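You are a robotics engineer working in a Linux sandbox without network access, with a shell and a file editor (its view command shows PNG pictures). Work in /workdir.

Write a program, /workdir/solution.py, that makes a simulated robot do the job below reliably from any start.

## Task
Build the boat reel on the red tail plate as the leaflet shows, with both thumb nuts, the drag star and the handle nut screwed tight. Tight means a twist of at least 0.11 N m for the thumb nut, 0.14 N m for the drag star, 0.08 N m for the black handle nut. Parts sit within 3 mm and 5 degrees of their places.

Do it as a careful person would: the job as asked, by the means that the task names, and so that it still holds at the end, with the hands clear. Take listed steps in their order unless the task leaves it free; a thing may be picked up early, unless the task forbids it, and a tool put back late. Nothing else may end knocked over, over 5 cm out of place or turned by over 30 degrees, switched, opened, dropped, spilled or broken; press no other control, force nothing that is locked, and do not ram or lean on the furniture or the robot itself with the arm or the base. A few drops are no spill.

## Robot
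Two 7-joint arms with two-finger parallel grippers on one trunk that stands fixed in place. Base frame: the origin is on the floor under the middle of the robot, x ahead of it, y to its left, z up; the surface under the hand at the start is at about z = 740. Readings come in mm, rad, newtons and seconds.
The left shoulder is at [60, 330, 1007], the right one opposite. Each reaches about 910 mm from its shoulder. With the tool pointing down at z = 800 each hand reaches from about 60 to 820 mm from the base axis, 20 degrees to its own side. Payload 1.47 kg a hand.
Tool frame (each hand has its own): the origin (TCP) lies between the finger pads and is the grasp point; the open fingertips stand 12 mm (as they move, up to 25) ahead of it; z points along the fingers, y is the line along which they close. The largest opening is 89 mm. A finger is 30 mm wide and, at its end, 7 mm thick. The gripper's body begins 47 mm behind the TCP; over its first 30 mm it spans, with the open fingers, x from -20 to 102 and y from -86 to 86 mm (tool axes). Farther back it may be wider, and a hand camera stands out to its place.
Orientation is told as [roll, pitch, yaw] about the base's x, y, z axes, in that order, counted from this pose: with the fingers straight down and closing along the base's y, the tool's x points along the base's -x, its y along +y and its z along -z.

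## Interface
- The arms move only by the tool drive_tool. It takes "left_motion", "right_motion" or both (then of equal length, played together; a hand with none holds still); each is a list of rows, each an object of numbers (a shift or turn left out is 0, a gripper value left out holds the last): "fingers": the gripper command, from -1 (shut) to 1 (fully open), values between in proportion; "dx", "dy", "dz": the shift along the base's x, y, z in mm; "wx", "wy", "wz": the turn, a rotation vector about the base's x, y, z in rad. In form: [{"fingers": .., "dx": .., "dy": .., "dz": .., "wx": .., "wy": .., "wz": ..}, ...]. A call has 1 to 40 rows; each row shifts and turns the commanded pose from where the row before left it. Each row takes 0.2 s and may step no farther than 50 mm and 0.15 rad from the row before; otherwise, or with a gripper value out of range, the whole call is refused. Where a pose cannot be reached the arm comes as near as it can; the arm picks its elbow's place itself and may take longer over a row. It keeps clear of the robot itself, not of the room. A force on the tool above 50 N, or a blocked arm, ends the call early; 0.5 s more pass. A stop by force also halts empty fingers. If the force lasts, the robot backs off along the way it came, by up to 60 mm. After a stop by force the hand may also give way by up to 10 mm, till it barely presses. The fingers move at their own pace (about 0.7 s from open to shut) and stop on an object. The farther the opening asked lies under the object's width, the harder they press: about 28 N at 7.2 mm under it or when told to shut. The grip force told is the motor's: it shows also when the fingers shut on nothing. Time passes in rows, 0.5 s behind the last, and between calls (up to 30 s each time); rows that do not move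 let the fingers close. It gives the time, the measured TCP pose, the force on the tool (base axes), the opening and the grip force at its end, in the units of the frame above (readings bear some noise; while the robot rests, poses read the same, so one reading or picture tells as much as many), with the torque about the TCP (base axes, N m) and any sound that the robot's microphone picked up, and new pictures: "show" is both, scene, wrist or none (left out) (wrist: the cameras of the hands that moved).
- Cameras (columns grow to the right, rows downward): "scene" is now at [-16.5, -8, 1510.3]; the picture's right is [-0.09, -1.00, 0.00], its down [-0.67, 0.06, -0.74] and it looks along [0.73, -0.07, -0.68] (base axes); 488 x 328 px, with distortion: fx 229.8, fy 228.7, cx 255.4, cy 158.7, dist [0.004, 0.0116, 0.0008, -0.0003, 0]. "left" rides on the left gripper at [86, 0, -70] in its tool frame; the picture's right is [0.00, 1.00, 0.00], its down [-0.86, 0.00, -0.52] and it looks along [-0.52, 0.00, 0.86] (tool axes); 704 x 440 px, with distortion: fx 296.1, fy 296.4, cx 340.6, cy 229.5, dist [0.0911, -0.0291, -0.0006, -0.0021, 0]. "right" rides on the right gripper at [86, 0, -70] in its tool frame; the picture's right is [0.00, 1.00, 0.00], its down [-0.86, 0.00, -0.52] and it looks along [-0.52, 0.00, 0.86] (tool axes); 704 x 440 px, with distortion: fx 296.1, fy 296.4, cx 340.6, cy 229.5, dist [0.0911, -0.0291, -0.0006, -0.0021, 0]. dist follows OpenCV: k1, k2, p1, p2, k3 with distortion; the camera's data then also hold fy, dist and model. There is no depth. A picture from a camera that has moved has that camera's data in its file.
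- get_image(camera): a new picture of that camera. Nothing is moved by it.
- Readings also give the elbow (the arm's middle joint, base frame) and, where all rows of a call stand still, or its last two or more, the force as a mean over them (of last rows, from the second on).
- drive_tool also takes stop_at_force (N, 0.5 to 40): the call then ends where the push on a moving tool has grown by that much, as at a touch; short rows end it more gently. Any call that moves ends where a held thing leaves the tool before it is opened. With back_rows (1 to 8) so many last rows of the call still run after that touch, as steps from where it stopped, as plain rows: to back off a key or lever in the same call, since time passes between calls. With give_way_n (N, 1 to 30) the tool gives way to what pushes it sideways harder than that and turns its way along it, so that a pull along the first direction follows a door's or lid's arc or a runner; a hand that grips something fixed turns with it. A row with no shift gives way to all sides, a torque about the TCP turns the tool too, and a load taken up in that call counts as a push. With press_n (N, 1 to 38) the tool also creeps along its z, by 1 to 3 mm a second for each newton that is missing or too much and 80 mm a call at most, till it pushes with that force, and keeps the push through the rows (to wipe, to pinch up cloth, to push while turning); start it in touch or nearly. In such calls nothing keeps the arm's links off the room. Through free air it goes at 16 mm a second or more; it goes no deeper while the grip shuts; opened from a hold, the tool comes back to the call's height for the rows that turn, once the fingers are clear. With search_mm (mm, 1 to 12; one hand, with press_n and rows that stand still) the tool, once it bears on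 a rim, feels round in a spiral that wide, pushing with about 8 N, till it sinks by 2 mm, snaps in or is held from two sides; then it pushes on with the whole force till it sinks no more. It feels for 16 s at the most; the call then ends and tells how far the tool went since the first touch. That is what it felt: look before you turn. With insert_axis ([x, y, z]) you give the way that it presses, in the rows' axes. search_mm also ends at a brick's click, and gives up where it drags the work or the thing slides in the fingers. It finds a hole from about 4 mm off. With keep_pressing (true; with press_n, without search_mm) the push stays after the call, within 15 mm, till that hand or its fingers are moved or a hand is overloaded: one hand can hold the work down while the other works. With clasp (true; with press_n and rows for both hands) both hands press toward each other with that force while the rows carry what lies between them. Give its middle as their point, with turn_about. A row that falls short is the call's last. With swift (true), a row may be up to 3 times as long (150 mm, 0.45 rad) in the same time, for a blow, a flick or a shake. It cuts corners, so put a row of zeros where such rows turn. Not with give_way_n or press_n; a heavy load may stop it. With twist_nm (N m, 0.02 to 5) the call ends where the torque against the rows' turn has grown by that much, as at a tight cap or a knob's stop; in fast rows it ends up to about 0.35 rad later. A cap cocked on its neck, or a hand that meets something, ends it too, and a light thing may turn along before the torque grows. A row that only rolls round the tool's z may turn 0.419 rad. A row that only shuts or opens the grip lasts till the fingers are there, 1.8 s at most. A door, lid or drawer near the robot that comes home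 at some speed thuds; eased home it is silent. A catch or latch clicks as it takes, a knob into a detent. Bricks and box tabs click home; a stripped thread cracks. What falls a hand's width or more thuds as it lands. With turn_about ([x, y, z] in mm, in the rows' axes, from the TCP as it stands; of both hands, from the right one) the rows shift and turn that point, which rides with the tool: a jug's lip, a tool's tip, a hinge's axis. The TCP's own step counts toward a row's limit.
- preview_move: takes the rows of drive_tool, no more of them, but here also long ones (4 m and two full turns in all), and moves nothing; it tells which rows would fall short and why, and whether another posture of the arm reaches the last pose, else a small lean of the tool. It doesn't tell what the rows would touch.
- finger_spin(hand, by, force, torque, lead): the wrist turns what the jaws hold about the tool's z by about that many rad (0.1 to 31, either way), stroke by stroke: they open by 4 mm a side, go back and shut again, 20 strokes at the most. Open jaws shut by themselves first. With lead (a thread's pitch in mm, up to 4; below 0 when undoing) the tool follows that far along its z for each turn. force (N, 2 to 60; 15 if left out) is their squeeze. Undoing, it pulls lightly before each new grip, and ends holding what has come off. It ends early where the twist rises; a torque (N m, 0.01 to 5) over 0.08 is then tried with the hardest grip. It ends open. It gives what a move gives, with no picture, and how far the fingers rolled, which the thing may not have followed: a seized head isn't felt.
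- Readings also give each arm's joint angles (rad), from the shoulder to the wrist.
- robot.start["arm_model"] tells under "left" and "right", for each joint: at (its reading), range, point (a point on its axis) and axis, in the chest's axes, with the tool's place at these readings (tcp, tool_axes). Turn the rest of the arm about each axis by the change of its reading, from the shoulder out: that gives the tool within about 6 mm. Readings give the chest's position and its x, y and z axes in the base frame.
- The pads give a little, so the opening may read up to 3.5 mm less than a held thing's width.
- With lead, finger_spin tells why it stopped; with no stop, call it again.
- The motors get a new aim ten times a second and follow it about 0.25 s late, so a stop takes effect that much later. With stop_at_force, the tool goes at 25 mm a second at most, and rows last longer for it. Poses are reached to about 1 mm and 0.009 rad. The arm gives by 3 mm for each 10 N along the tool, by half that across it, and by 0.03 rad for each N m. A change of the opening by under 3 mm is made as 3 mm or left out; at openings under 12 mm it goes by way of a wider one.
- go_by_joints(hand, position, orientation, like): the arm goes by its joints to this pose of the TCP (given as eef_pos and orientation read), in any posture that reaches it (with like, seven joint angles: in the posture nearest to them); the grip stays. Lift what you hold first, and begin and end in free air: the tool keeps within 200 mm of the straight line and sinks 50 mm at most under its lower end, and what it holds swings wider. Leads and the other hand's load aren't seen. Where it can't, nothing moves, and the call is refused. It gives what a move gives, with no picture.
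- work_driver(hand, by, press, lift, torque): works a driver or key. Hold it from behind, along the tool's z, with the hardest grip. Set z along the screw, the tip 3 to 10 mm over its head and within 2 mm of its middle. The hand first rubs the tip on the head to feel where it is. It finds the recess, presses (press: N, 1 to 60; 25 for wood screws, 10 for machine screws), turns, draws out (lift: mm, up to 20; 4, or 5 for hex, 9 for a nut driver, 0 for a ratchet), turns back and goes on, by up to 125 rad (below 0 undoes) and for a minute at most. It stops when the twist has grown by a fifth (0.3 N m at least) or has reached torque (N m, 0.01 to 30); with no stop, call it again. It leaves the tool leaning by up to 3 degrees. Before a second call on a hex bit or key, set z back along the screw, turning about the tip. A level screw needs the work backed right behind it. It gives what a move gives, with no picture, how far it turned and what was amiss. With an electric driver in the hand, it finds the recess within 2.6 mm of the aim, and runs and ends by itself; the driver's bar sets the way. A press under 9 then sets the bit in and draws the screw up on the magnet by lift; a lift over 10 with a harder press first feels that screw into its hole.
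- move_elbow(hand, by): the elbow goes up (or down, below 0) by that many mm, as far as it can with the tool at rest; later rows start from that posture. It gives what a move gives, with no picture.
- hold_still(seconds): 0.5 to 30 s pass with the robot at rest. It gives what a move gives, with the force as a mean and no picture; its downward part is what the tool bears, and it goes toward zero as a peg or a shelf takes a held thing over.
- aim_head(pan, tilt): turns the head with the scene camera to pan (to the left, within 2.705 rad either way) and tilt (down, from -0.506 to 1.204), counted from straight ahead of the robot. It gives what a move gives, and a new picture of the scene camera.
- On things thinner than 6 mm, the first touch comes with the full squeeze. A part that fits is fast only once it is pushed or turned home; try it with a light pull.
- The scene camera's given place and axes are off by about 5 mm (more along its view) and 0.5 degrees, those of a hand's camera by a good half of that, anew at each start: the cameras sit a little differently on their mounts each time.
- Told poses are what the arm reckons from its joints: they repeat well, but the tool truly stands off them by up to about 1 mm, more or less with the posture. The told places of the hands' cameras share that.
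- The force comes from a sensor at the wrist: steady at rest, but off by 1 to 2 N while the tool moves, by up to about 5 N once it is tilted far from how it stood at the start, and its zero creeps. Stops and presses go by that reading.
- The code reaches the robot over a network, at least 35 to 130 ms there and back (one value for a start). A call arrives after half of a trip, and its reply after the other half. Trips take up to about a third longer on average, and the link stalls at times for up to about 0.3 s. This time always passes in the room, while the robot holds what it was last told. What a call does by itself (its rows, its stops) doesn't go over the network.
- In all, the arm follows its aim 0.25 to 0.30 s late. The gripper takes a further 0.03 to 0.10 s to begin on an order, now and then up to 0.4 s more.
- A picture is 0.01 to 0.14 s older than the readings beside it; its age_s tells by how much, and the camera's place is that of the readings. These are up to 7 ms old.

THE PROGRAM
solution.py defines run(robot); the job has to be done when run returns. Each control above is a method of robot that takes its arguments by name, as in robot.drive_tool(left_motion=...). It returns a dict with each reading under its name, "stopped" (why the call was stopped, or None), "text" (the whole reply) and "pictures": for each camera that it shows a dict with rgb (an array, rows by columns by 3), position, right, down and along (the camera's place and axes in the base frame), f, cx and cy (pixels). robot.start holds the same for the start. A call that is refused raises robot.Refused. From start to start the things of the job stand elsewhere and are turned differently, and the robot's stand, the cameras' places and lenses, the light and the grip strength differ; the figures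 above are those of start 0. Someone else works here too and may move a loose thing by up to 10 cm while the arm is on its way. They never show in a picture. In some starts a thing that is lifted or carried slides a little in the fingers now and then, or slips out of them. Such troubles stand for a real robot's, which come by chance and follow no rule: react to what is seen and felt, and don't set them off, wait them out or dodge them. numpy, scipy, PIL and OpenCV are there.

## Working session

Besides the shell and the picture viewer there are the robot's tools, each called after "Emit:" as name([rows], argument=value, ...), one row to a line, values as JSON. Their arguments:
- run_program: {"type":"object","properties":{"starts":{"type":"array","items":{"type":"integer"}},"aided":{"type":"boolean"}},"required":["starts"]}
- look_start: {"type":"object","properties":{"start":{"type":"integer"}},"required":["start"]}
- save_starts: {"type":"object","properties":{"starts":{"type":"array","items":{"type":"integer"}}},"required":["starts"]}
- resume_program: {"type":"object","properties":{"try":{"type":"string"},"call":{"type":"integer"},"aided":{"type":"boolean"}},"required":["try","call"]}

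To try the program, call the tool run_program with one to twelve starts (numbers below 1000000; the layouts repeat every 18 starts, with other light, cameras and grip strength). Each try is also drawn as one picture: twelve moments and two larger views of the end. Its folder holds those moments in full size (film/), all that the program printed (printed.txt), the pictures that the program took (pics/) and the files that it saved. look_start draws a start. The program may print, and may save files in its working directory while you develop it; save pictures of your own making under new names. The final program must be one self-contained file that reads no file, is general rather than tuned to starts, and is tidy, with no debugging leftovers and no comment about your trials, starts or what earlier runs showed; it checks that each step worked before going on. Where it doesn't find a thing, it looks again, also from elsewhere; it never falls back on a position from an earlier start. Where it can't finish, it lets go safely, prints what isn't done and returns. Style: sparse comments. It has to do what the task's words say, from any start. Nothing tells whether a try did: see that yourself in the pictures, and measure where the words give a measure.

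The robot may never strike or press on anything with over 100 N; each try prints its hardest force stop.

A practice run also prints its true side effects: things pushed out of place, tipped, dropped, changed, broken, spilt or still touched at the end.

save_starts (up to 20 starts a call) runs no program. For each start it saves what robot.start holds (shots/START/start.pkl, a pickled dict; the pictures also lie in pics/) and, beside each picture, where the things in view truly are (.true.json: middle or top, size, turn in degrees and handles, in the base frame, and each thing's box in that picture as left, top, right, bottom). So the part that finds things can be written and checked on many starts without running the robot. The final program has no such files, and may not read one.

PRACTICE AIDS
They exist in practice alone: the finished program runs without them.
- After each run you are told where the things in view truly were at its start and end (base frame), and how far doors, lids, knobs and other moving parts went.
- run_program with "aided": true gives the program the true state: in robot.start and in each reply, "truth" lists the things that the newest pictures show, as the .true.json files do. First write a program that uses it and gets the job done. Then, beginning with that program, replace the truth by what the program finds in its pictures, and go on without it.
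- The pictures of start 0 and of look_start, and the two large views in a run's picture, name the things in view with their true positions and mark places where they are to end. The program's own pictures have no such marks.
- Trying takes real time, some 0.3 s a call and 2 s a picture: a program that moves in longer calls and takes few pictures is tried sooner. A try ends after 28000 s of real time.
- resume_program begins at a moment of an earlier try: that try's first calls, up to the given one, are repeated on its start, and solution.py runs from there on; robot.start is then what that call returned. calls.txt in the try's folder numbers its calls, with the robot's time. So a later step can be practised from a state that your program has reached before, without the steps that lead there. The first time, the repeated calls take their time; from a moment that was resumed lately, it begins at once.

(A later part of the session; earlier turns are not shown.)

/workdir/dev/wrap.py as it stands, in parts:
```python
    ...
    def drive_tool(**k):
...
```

View /workdir/v/mA.png

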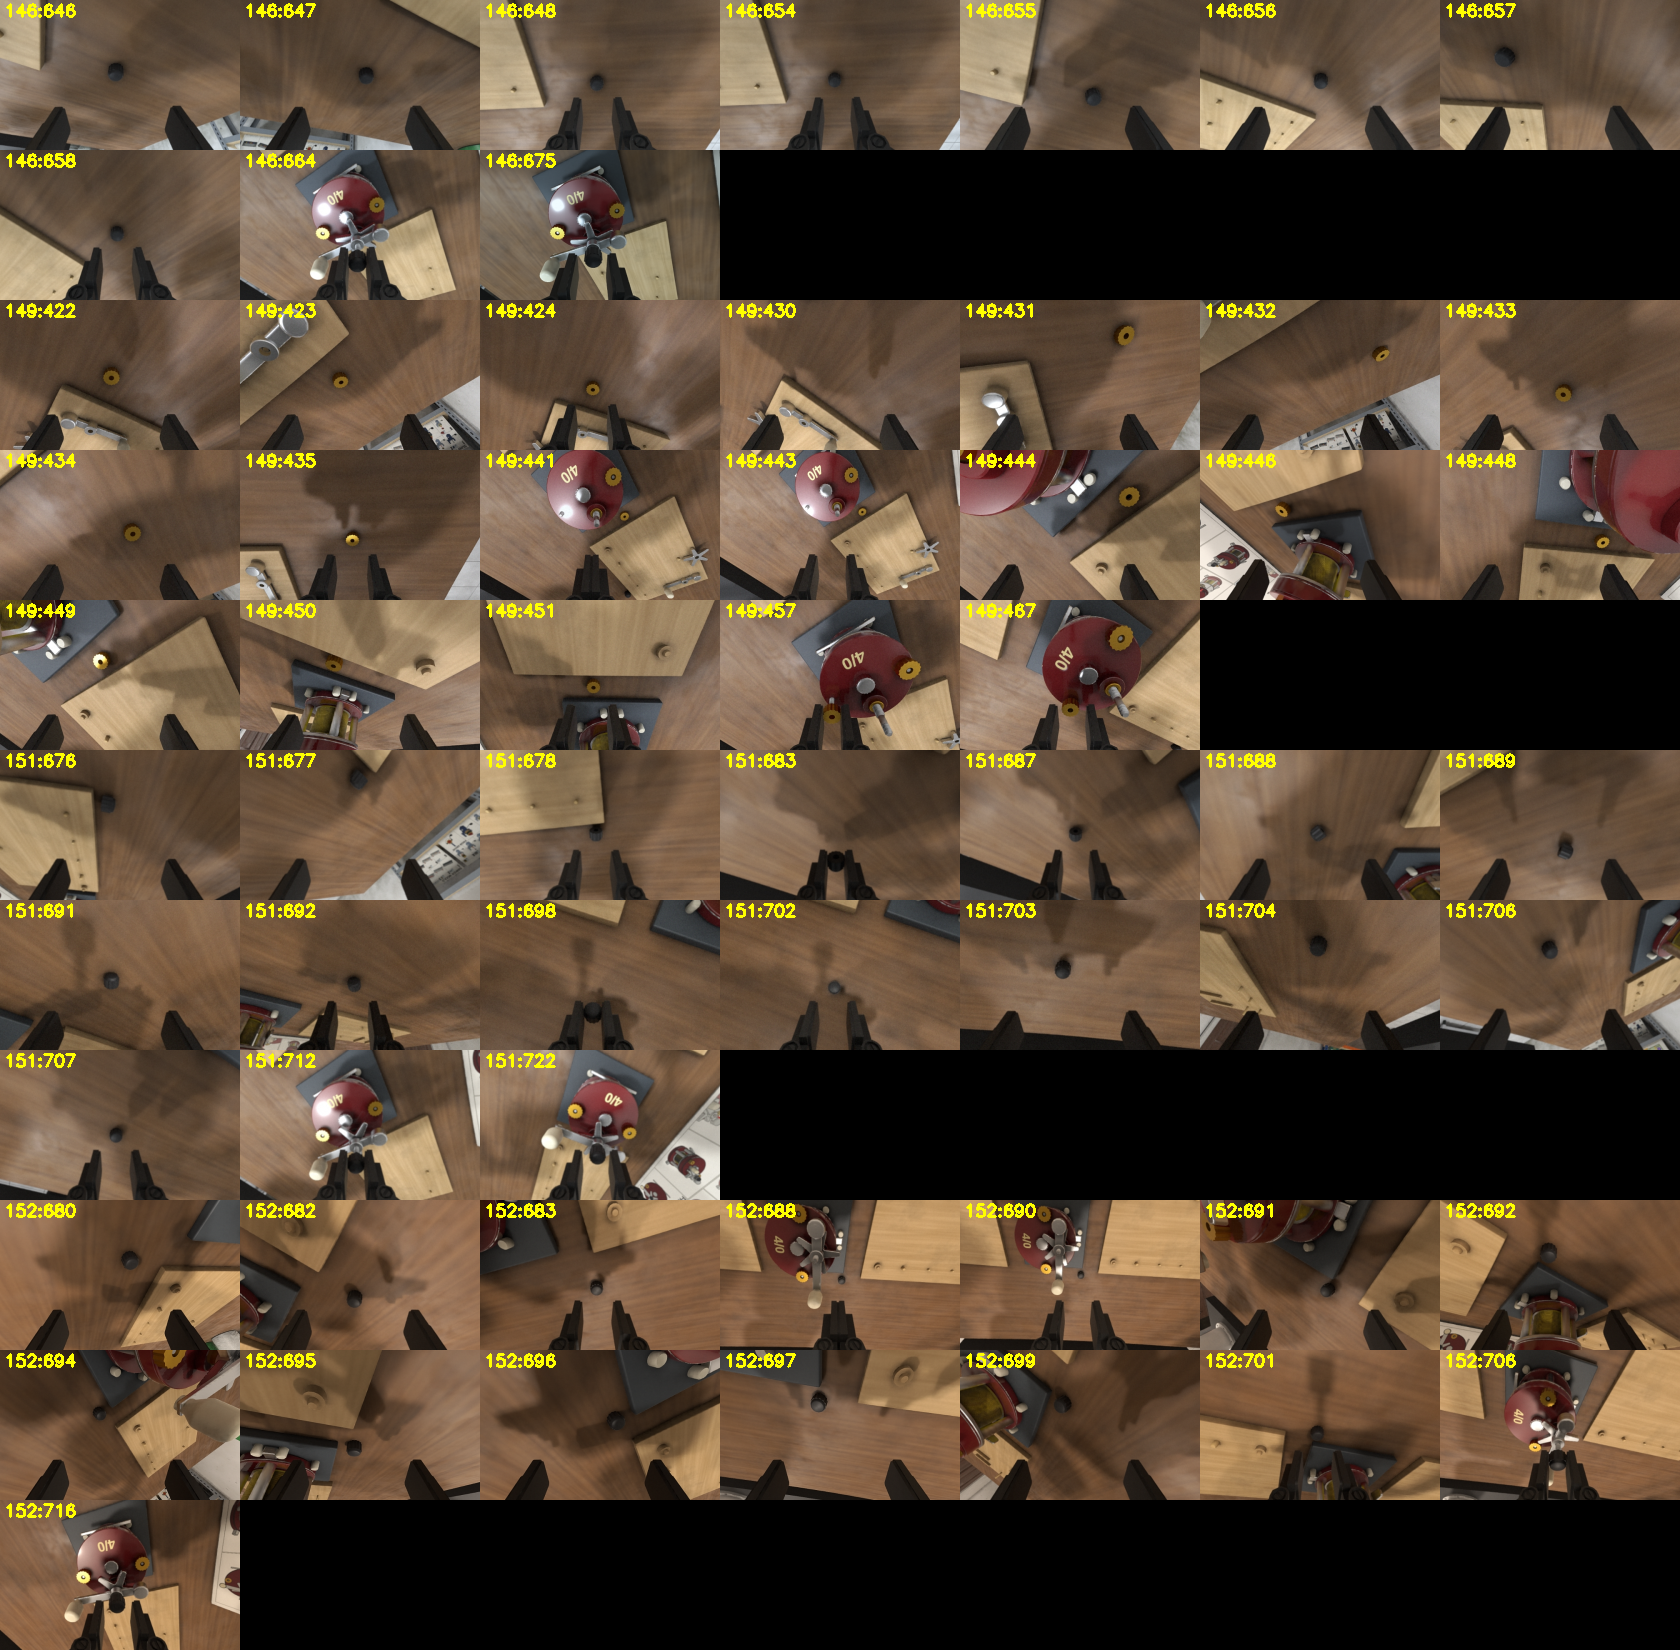

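View /workdir/v/mB.png

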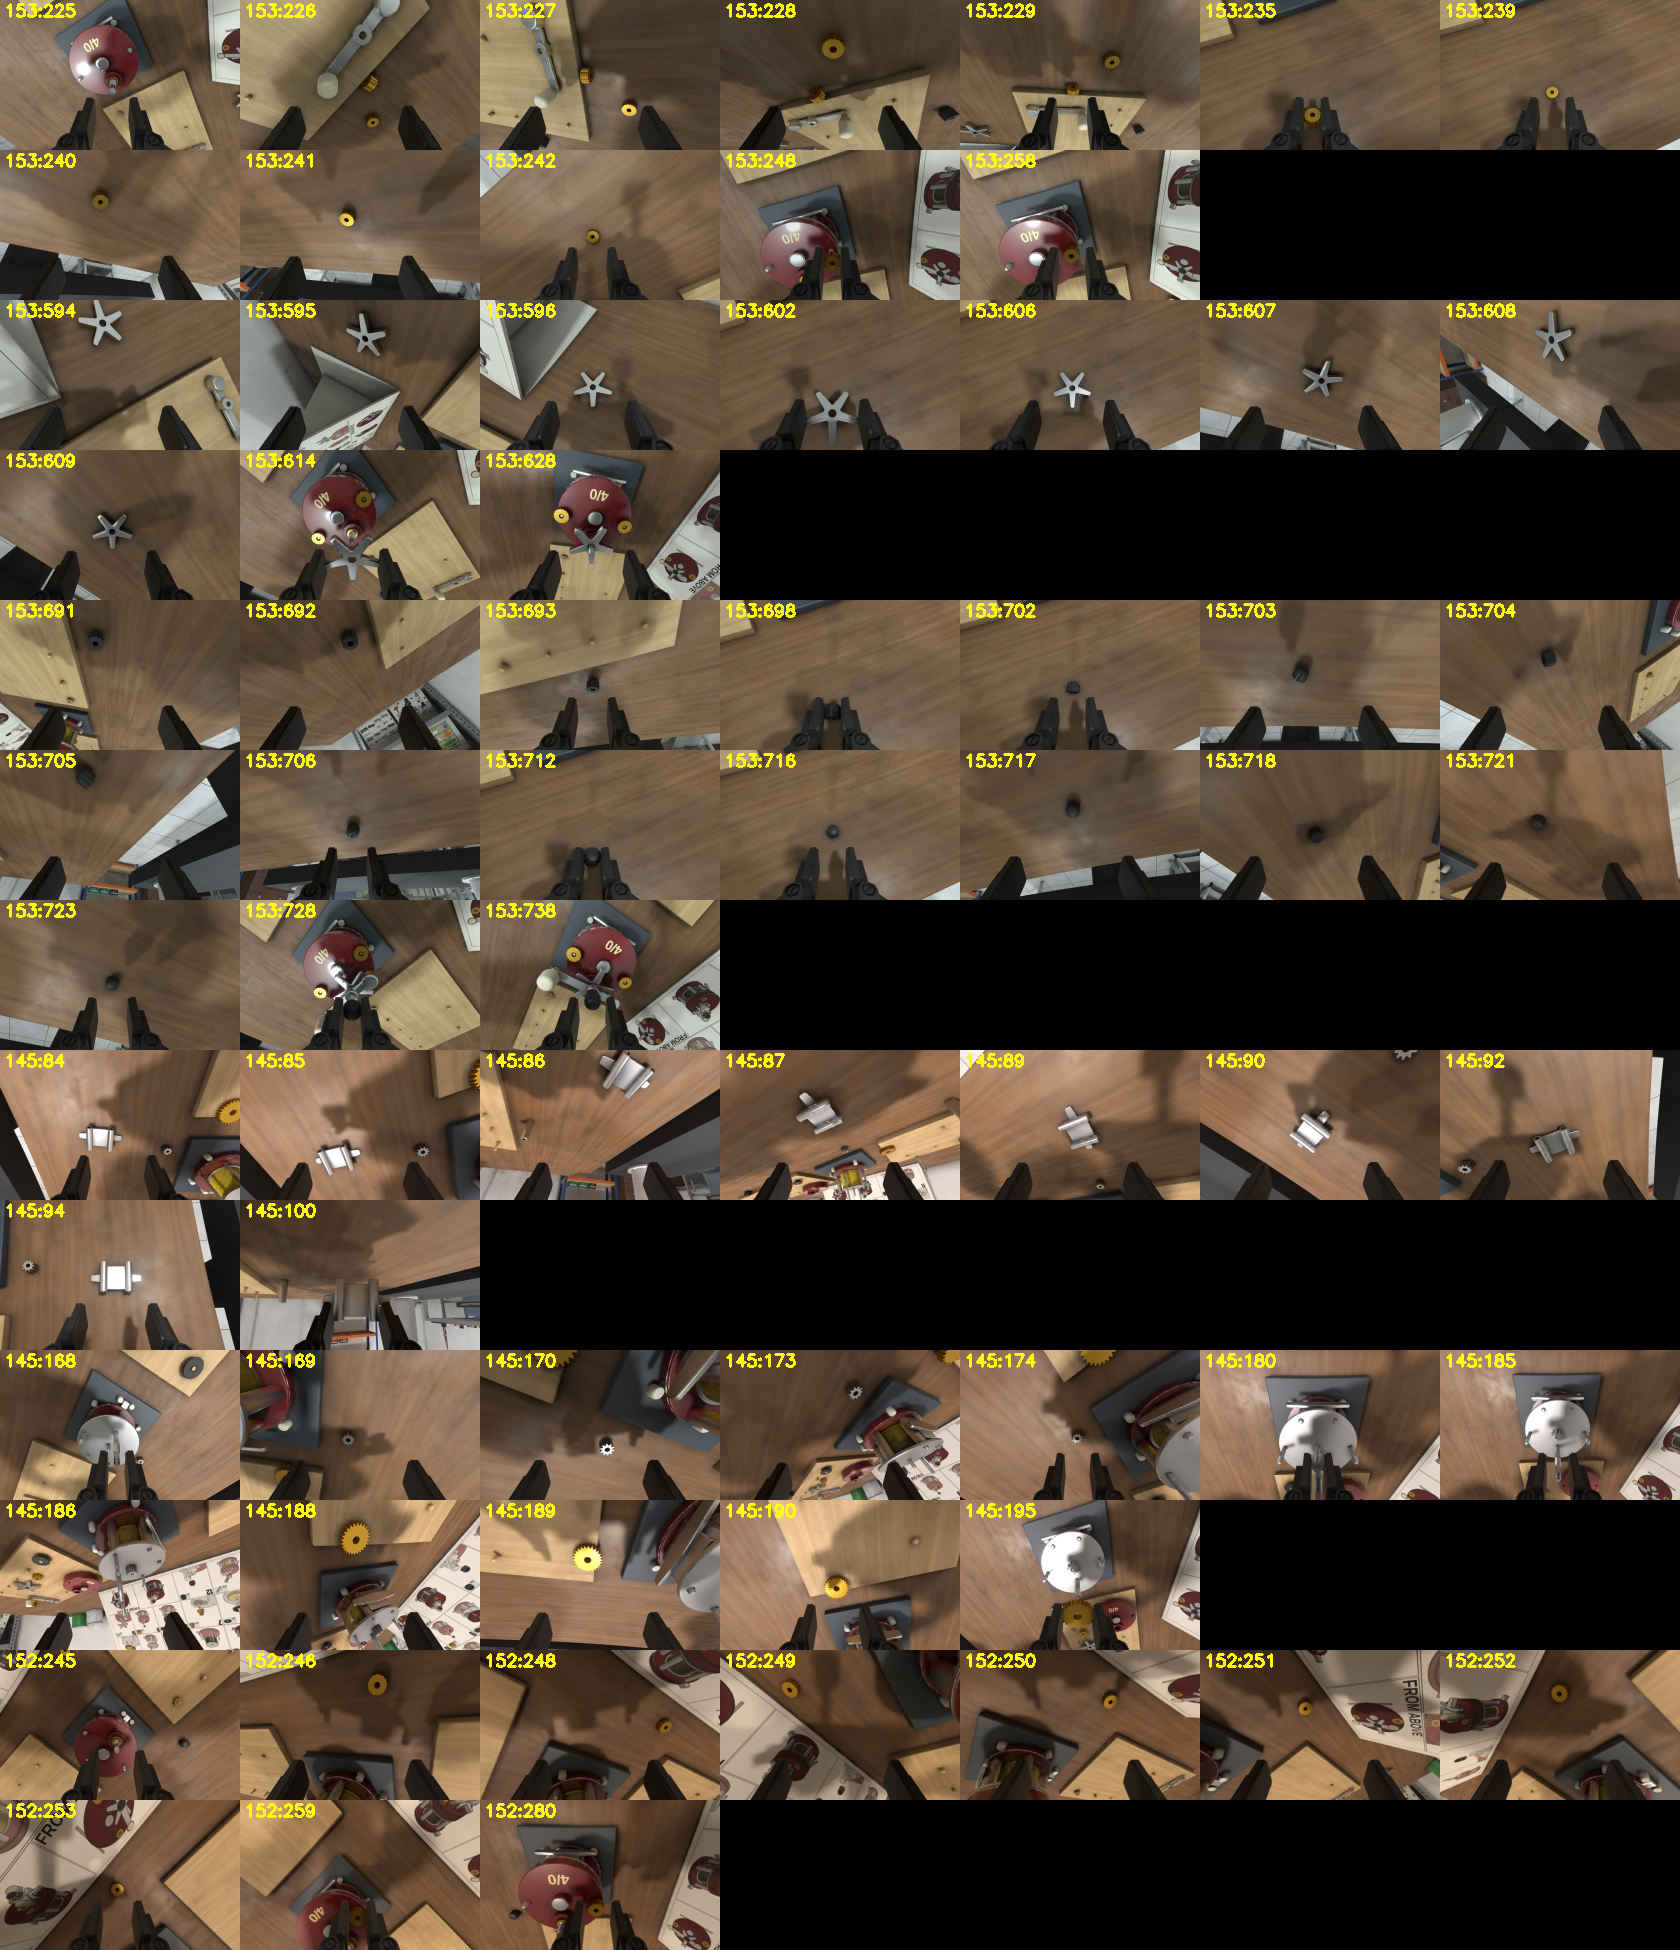

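```bash
cd /workdir; ls -d dev/src_*; for d in dev/src_026 dev/src_027; do [ -d $d ] && { echo "== $d"; diff <(sed -n '/def run_down/,/# -* ending/p' $d/h_job.py) <(sed -n '/def run_down/,/# -* ending/p' src/h_job.py) | grep -v "^>" ; grep -o "Thread([0-9][^)]*)" $d/b_models.py; }; done; grep -o "Thread([0-9][^)]*)" src/b_models.py; for r in runs/026_* runs/030_*; do [ -f $r/log.txt ] && { echo -n "$(basename $r) g$(grep 'thumb_nut' $r/log.txt | grep -o ' g[0-9]*' | tr -d ' g' | awk '$1>5' | sort -n | awk '{a[NR]=$1}END{print a[int(NR/2)]}'): "; awk '/^# FIT/{printf " |%s", substr($3,1,2)} /TIGHTEN/{printf " %s",$5}' $r/log.txt | sed 's/.*|si//'; echo; }; done; cat dev/rec.py | cut -c1-200; head -c 600 runs/021_start28/solution.py
```

```text
dev/src_026
dev/src_030
dev/src_031
dev/src_032
== dev/src_026
31d30
<         self.slide(arm, shift(z=part.rise + 10) @ arm.aim, 6)
32a32,45
Thread(6, 4.7, 0.11, 0.2)
Thread(6, 7.5, 0.14, 0.21)
Thread(7, 8, 0.08, 0.16, 6)
Thread(6, 4.7, 0.11, 0.2)
Thread(6, 7.5, 0.14, 0.21)
Thread(7, 8, 0.08, 0.16, 6)
026_start76 g28:  |th 0.148 |th 0.131 0.180 0.139 |dr 0.238 |cr |ha 0.200
026_start78 g28:  |th 0.175 |th 0.130 0.128 0.152 |dr 0.330 |cr |ha 0.180
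026_start80 g21:  |th 0.088 |th 0.071 0.137 0.089 |dr 0.240 |cr |ha 0.140
026_start81 g28:  |th 0.120 |th 0.129 0.109 0.108 |dr 0.232 |cr |ha 0.180
026_start82 g21:  |th 0.111 |th 0.120 0.124 0.084 |dr 0.220 |cr |ha 0.170
026_start83 g28:  |th 0.122 |th 0.141 0.168 0.139 |dr 0.230 |cr |ha 0.180
026_start84 g28:  |th 0.119 |th 0.121 0.181 0.108 |dr 0.220 |cr |ha 0.220
026_start85 g27:  |th 0.126 |th 0.119 0.156 0.112 |dr 0.219 |cr |ha 0.180
026_start87 g28:  |th 0.129 |th 0.138 0.163 0.159 |dr 0.241 |cr |ha 0.170
026_start88 g28:  |th 0.116 |th 0.118 0.174 0.100 |dr 0.230 |cr |ha 0.170
030_start110 g:  |sp |fo
030_start112 g28:  |th 0.028 0.138 |th 0.130 0.198 0.132 |dr
030_start117 g:  |sp |fo |pi |pi |br |pi
030_start119 g28:  |th 0.131 |th 0.159 |dr 0.230 |cr
030_start121 g:  |sp |fo |pi |pi |br
030_start122 g:  |sp |fo |pi |pi |br |pi |ma |dr |sp
030_start124 g:  |sp |fo |pi |pi |br |pi |ma |dr
030_start90 g:  |sp |fo |pi |pi |br |pi
030_start95 g28:  |th 0.147 |th 0.149 0.198 0.124 |dr 0.248 |cr |ha 0.210
030_start97 g:  |sp |fo |pi |pi |br |pi |ma |dr |sp
"""Dev-only wrapper: logs every call (arguments, reply, pictures) to log.pkl as a stream."""
import pickle, cv2, numpy as np, time
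class Rec:
    def __init__(s,robot,n0=0):
        s._r=robot; s.start=robot.start; s.Refused=robot.Refused; s.n=n0; s.tag=''
        s._f=open('log.pkl','wb'); s._t=open('log.txt','w'); s._keep('start',{},robot.start)
    def note(s,*a): print(*a,file=s._t,flush=True)
    def _keep(s,name,kw,r):
        r=dict(r); r['pictures']={c:{**p,'rgb':cv2.imencode('.png',p['rgb'])[1]} for c,p in r.get('pictures',{}).items()}
        r['call']=(s.n,name,kw); pickle.dump((s.tag,r),s._f); s._f.flush()
        if name=='start' or 't' not in r: return
        hs=[h for h in('left','right') if h+'_motion' in kw or kw.get('hand')==h]
        o={k:v for k,v in kw.items() if 'motion' not in k and k not in('show','hand')}
        x=[l for l in r['text'].split('\n') if l and not l.startswith(('t:','left_','right_','chest','head','left joints','right joints'))]
        f=lambda v,d:' '.join('%.*f'%(d,a) for a in v)
        s.note(s.n,'%.1f'%r['t'],s.tag,'' if name=='drive_tool' else name,o or '',*['%s[%s|%s] F[%s] M[%s] w%.1f g%.0f'%(h[0],f(r[h+'_eef_pos'],1),f(r[h+'_orientation'],3),f(r[h+'_wrist_force'],1),f(r
    def __getattr__(s,name):
        fn=getattr(s._r,name)
        def call(**kw):
            r=fn(**kw); s.n+=1; s._keep(name,kw,r); return r
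        return call
def stream(run,decode=True):
    out=[]
    with open(f'/workdir/runs/{run}/log.pkl','rb') as f:
        while True:
            try: t,r=pickle.load(f)
            except (EOFError,pickle.UnpicklingError): break
            if decode:
                for p in r['pictures'].values(): p['rgb']=cv2.imdecode(p['rgb'],1)
            out.append((t,r))
    return out
import sys,os; sys.path.insert(0,'/workdir/dev')
from phys import *
def run(robot):
    n=int(os.getcwd().split('start')[-1].split('/')[0]); s=P(robot); pi=np.pi; h='right'; out=open('exp.txt','w')
    s.park('left'); s.park('right')
    if n==10:
        put(s,'left','spool',[443,51],(0,0),34,58,(0,0),828,766,pi+np.radians(-59),1)
        put(s,'left','foot',[622,140],(0,-3.1),34,46.6,(0,35),817,766,pi/2,0)
        put(s,'left','pillar',[473,296],(0,0),30,12,(-39,0),842,780,pi,1)
        put(s,'left','pillar',[498,349],(0,0),30,12,(39,0),842,780,pi,1,err=(1.5,0))
        put(s,'left','bridge'
```

```bash
cd /workdir; f=runs/026_start80/log.txt; n=$(grep -n "TIGHTEN" $f | sed -n 2p | cut -d: -f1); sed -n "$((n-62)),$((n+4))p" $f | grep -v "^# stroke 0.0[78]/0.08" | sed -E "s/\{'swift': (True|False)//; s/thumb_nut//" | cut -c1-230
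```

```text
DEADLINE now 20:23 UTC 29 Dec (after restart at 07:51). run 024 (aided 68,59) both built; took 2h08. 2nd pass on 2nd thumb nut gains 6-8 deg
run 025: bare +39 stud also hard stop 2160 (0.11 at 2148). Both nuts now get a second pass
batch 026 (logging version, src in dev/src_026): 76 78 80 81 82 83 84 85 87 88, launched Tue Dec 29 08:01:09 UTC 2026
batch 026: 10/10 built, no side effects, 0 force stops (finished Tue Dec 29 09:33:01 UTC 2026)
tidy final copied to solution.py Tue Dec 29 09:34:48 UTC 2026; batch 027 = 90 91 92 93 95 97 104 107 94 99
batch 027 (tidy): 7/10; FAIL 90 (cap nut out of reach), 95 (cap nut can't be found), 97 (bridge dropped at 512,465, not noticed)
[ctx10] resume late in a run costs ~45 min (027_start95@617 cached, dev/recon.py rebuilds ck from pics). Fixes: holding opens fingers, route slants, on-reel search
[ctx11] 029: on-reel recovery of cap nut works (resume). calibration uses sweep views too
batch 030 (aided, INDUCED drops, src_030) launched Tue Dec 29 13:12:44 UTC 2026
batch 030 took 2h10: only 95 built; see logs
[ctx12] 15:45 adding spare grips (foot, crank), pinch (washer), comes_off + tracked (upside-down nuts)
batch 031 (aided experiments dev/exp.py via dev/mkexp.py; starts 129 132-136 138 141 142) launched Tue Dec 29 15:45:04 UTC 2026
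batch 031 done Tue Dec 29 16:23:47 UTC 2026 (29 min). next: read logs, then tidy batch
032: tidy batch C starts 144-153 launched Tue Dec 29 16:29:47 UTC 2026
# stroke 2.10/2.09 0.28 0.13  551.0 100.9 F 2.1 -2.2 0.3
399 944.7    l[550.6 105.0 861.2|-0.007 -0.002 1.581] F[0.3 0.1 0.0] M[-0.03 0.03 -0.01] w27.2 g0 
400 946.8   } l[548.0 99.1 861.5|-0.002 -0.003 -2.609] F[0.5 0.3 0.1] M[-0.06 0.06 0.00] w27.2 g0 
401 947.8    l[548.0 99.1 861.6|0.000 -0.003 -2.611] F[0.6 -0.1 0.2] M[-0.03 0.04 -0.01] w17.6 g21 
402 950.1   , 'twist_nm': 0.13} l[551.2 104.2 861.2|-0.002 -0.003 1.580] F[0.5 0.2 0.2] M[-0.01 0.13 -0.03] w17.6 g21 
# stroke 2.09/2.09 0.28 0.13  551.1 100.7 F 0.5 0.2 0.2
403 951.1    l[551.2 104.1 861.3|-0.002 -0.003 1.580] F[0.9 0.2 0.1] M[-0.04 0.13 0.00] w26.9 g0 
404 953.2   } l[548.6 99.2 861.2|0.003 0.004 -2.608] F[0.5 0.0 0.4] M[-0.02 0.07 0.00] w26.9 g0 
405 954.2    l[548.4 99.3 861.1|0.003 0.004 -2.608] F[0.0 0.3 0.4] M[0.01 0.11 0.02] w17.9 g21 
406 964.0   , 'twist_nm': 0.13} l[550.6 103.3 861.0|0.000 0.000 1.683] F[1.8 0.1 0.3] M[-0.03 0.05 0.05] w17.6 g21 
407 965.1   , 'twist_nm': 0.13} l[550.9 103.2 861.0|0.000 -0.002 1.583] F[1.9 0.2 0.3] M[-0.05 0.13 0.04] w17.6 g21 
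# stroke 2.09/2.09 0.05 0.13  551.1 100.7 F 1.9 0.2 0.3
408 966.1    l[550.1 102.6 861.5|0.000 -0.002 1.583] F[0.6 -0.2 0.1] M[0.02 0.07 -0.01] w26.9 g0 
409 968.2   } l[548.4 98.9 861.8|-0.003 0.000 -2.614] F[0.6 0.2 0.2] M[-0.05 0.08 0.00] w26.9 g0 
410 969.2    l[548.3 98.8 861.7|-0.003 0.000 -2.614] F[0.6 0.3 0.2] M[-0.07 0.08 0.01] w17.9 g21 
411 975.1   , 'twist_nm': 0.13} l[548.0 101.3 861.1|0.002 0.000 2.917] F[0.8 0.6 0.0] M[-0.05 0.08 -0.05] w17.6 g21 ['stopped in row 16 (left hand): the torque grew by the amount asked; the commanded pose is now the measured one']
# stroke 0.75/2.09 0.05 0.13 STOP 551.1 100.8 F 0.8 0.6 0.0
412 976.1    l[548.0 101.3 861.1|0.002 0.000 2.917] F[0.9 0.0 0.0] M[-0.02 0.12 0.00] w26.9 g0 
413 977.7   } l[548.0 99.6 861.5|0.004 -0.002 -2.608] F[0.6 0.6 0.3] M[-0.10 0.07 -0.01] w26.9 g0 
414 978.6    l[548.5 99.3 861.6|0.004 -0.002 -2.609] F[1.5 -1.1 0.4] M[-0.10 0.00 -0.01] w17.6 g21 
415 979.8   } l[548.8 99.7 861.4|0.005 -0.002 -2.683] F[0.8 0.2 0.6] M[-0.06 0.05 0.06] w17.9 g21 
416 980.9   } l[548.4 99.6 861.3|-0.002 0.002 -2.766] F[0.3 0.8 0.0] M[-0.04 0.06 0.05] w17.9 g21 
417 982.1   } l[548.4 99.8 861.3|-0.002 0.001 -2.843] F[0.6 0.7 0.3] M[-0.05 0.07 0.03] w17.9 g21 
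418 983.2   } l[548.3 100.0 861.3|-0.003 0.002 -2.924] F[0.4 0.7 0.2] M[-0.05 0.06 0.03] w17.9 g21 
419 984.4   } l[548.2 100.0 861.3|-0.003 0.002 -3.002] F[0.3 0.9 0.4] M[-0.05 0.04 0.04] w17.6 g21 
420 985.6   } l[548.2 100.3 861.2|0.000 0.002 -3.084] F[0.5 0.9 0.4] M[-0.07 0.08 0.04] w17.6 g21 
421 986.7   } l[548.2 100.8 861.5|0.000 0.002 3.117] F[0.8 0.2 0.6] M[0.03 0.10 0.06] w17.9 g21 
422 987.9   } l[548.2 101.0 861.5|0.000 0.002 3.040] F[0.4 0.9 0.1] M[-0.08 0.04 0.05] w17.9 g21 
423 989.0   } l[548.3 101.2 861.5|-0.002 0.001 2.960] F[0.3 0.5 0.2] M[-0.05 0.03 0.06] w17.9 g21 
424 990.2   } l[548.4 101.4 861.3|-0.002 0.002 2.875] F[0.4 0.3 0.1] M[-0.02 0.03 0.05] w17.6 g22 
# stroke 0.09/0.08 0.05   551.2 100.7 F 0.4 0.3 0.1
425 991.3   } l[548.5 101.6 861.3|-0.002 0.002 2.796] F[0.8 0.5 0.1] M[-0.02 0.09 0.06] w17.6 g21 
426 992.5   } l[548.6 101.9 861.2|-0.002 0.002 2.721] F[0.9 0.7 0.3] M[-0.03 0.10 0.06] w17.9 g21 
427 993.6   } l[548.7 102.0 861.0|-0.002 0.002 2.641] F[0.7 0.7 0.3] M[-0.05 0.07 0.06] w17.9 g21 
428 994.8   } l[548.7 102.3 861.0|-0.003 0.002 2.557] F[1.7 0.4 0.3] M[-0.06 0.09 0.05] w17.9 g21 
429 996.0   } l[548.9 102.5 861.0|-0.002 0.002 2.478] F[0.9 0.3 0.1] M[-0.07 0.08 0.02] w17.9 g21 
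430 997.1   } l[548.9 102.6 861.1|-0.004 0.002 2.400] F[0.9 0.8 0.2] M[-0.08 0.09 0.04] w17.6 g21 
431 998.3   } l[549.0 102.8 861.1|-0.004 0.002 2.322] F[1.2 0.8 0.3] M[-0.07 0.13 0.06] w17.6 g21 
432 999.4   } l[549.2 103.0 861.1|-0.004 0.002 2.238] F[0.9 0.6 0.3] M[-0.06 0.08 0.06] w17.9 g21 
433 1000.6   } l[549.7 103.2 861.1|-0.004 0.002 2.157] F[1.2 0.5 0.5] M[-0.10 0.04 0.05] w17.9 g21 
434 1001.8   } l[549.7 103.6 861.1|-0.003 0.000 2.079] F[0.7 0.8 0.2] M[-0.10 0.03 0.05] w17.9 g21 
435 1002.9   } l[550.0 103.5 861.1|-0.003 -0.002 2.002] F[0.0 2.6 0.6] M[-0.07 0.06 0.06] w17.6 g21 
# TIGHTEN 1.67 rad 0.071
436 1003.9    l[550.0 103.5 861.1|-0.003 -0.002 1.993] F[0.6 0.6 0.0] M[-0.10 0.07 -0.01] w26.9 g0 
437 1005.4    l[550.0 103.0 887.5|-0.003 -0.002 1.993] F[0.6 0.4 0.1] M[-0.08 0.07 -0.01] w26.9 g0 
# SCREWED True [551.7 101.3 839.2] t0 y115
# STROKES ('left', '120 deg', '[630 105 861 ln0 sp546 ro2.0]')
```

```bash
cd /workdir; cp solution.py dev/final_032.py; cat > dev/probe.py <<'EOF'
def run(robot):
    shut = [{"fingers": -1}] + [{}] * 5
    r = robot.drive_tool(left_motion=shut, right_motion=shut)
    r = robot.hold_still(seconds=1)
    print("grip", r["left_gripper_force"], r["right_gripper_force"])
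EOF
printf 'import sys\nsys.path.insert(0, "/workdir/dev")\nfrom probe import run\n' > solution.py; cat solution.py
```

```text
import sys
sys.path.insert(0, "/workdir/dev")
from probe import run
```

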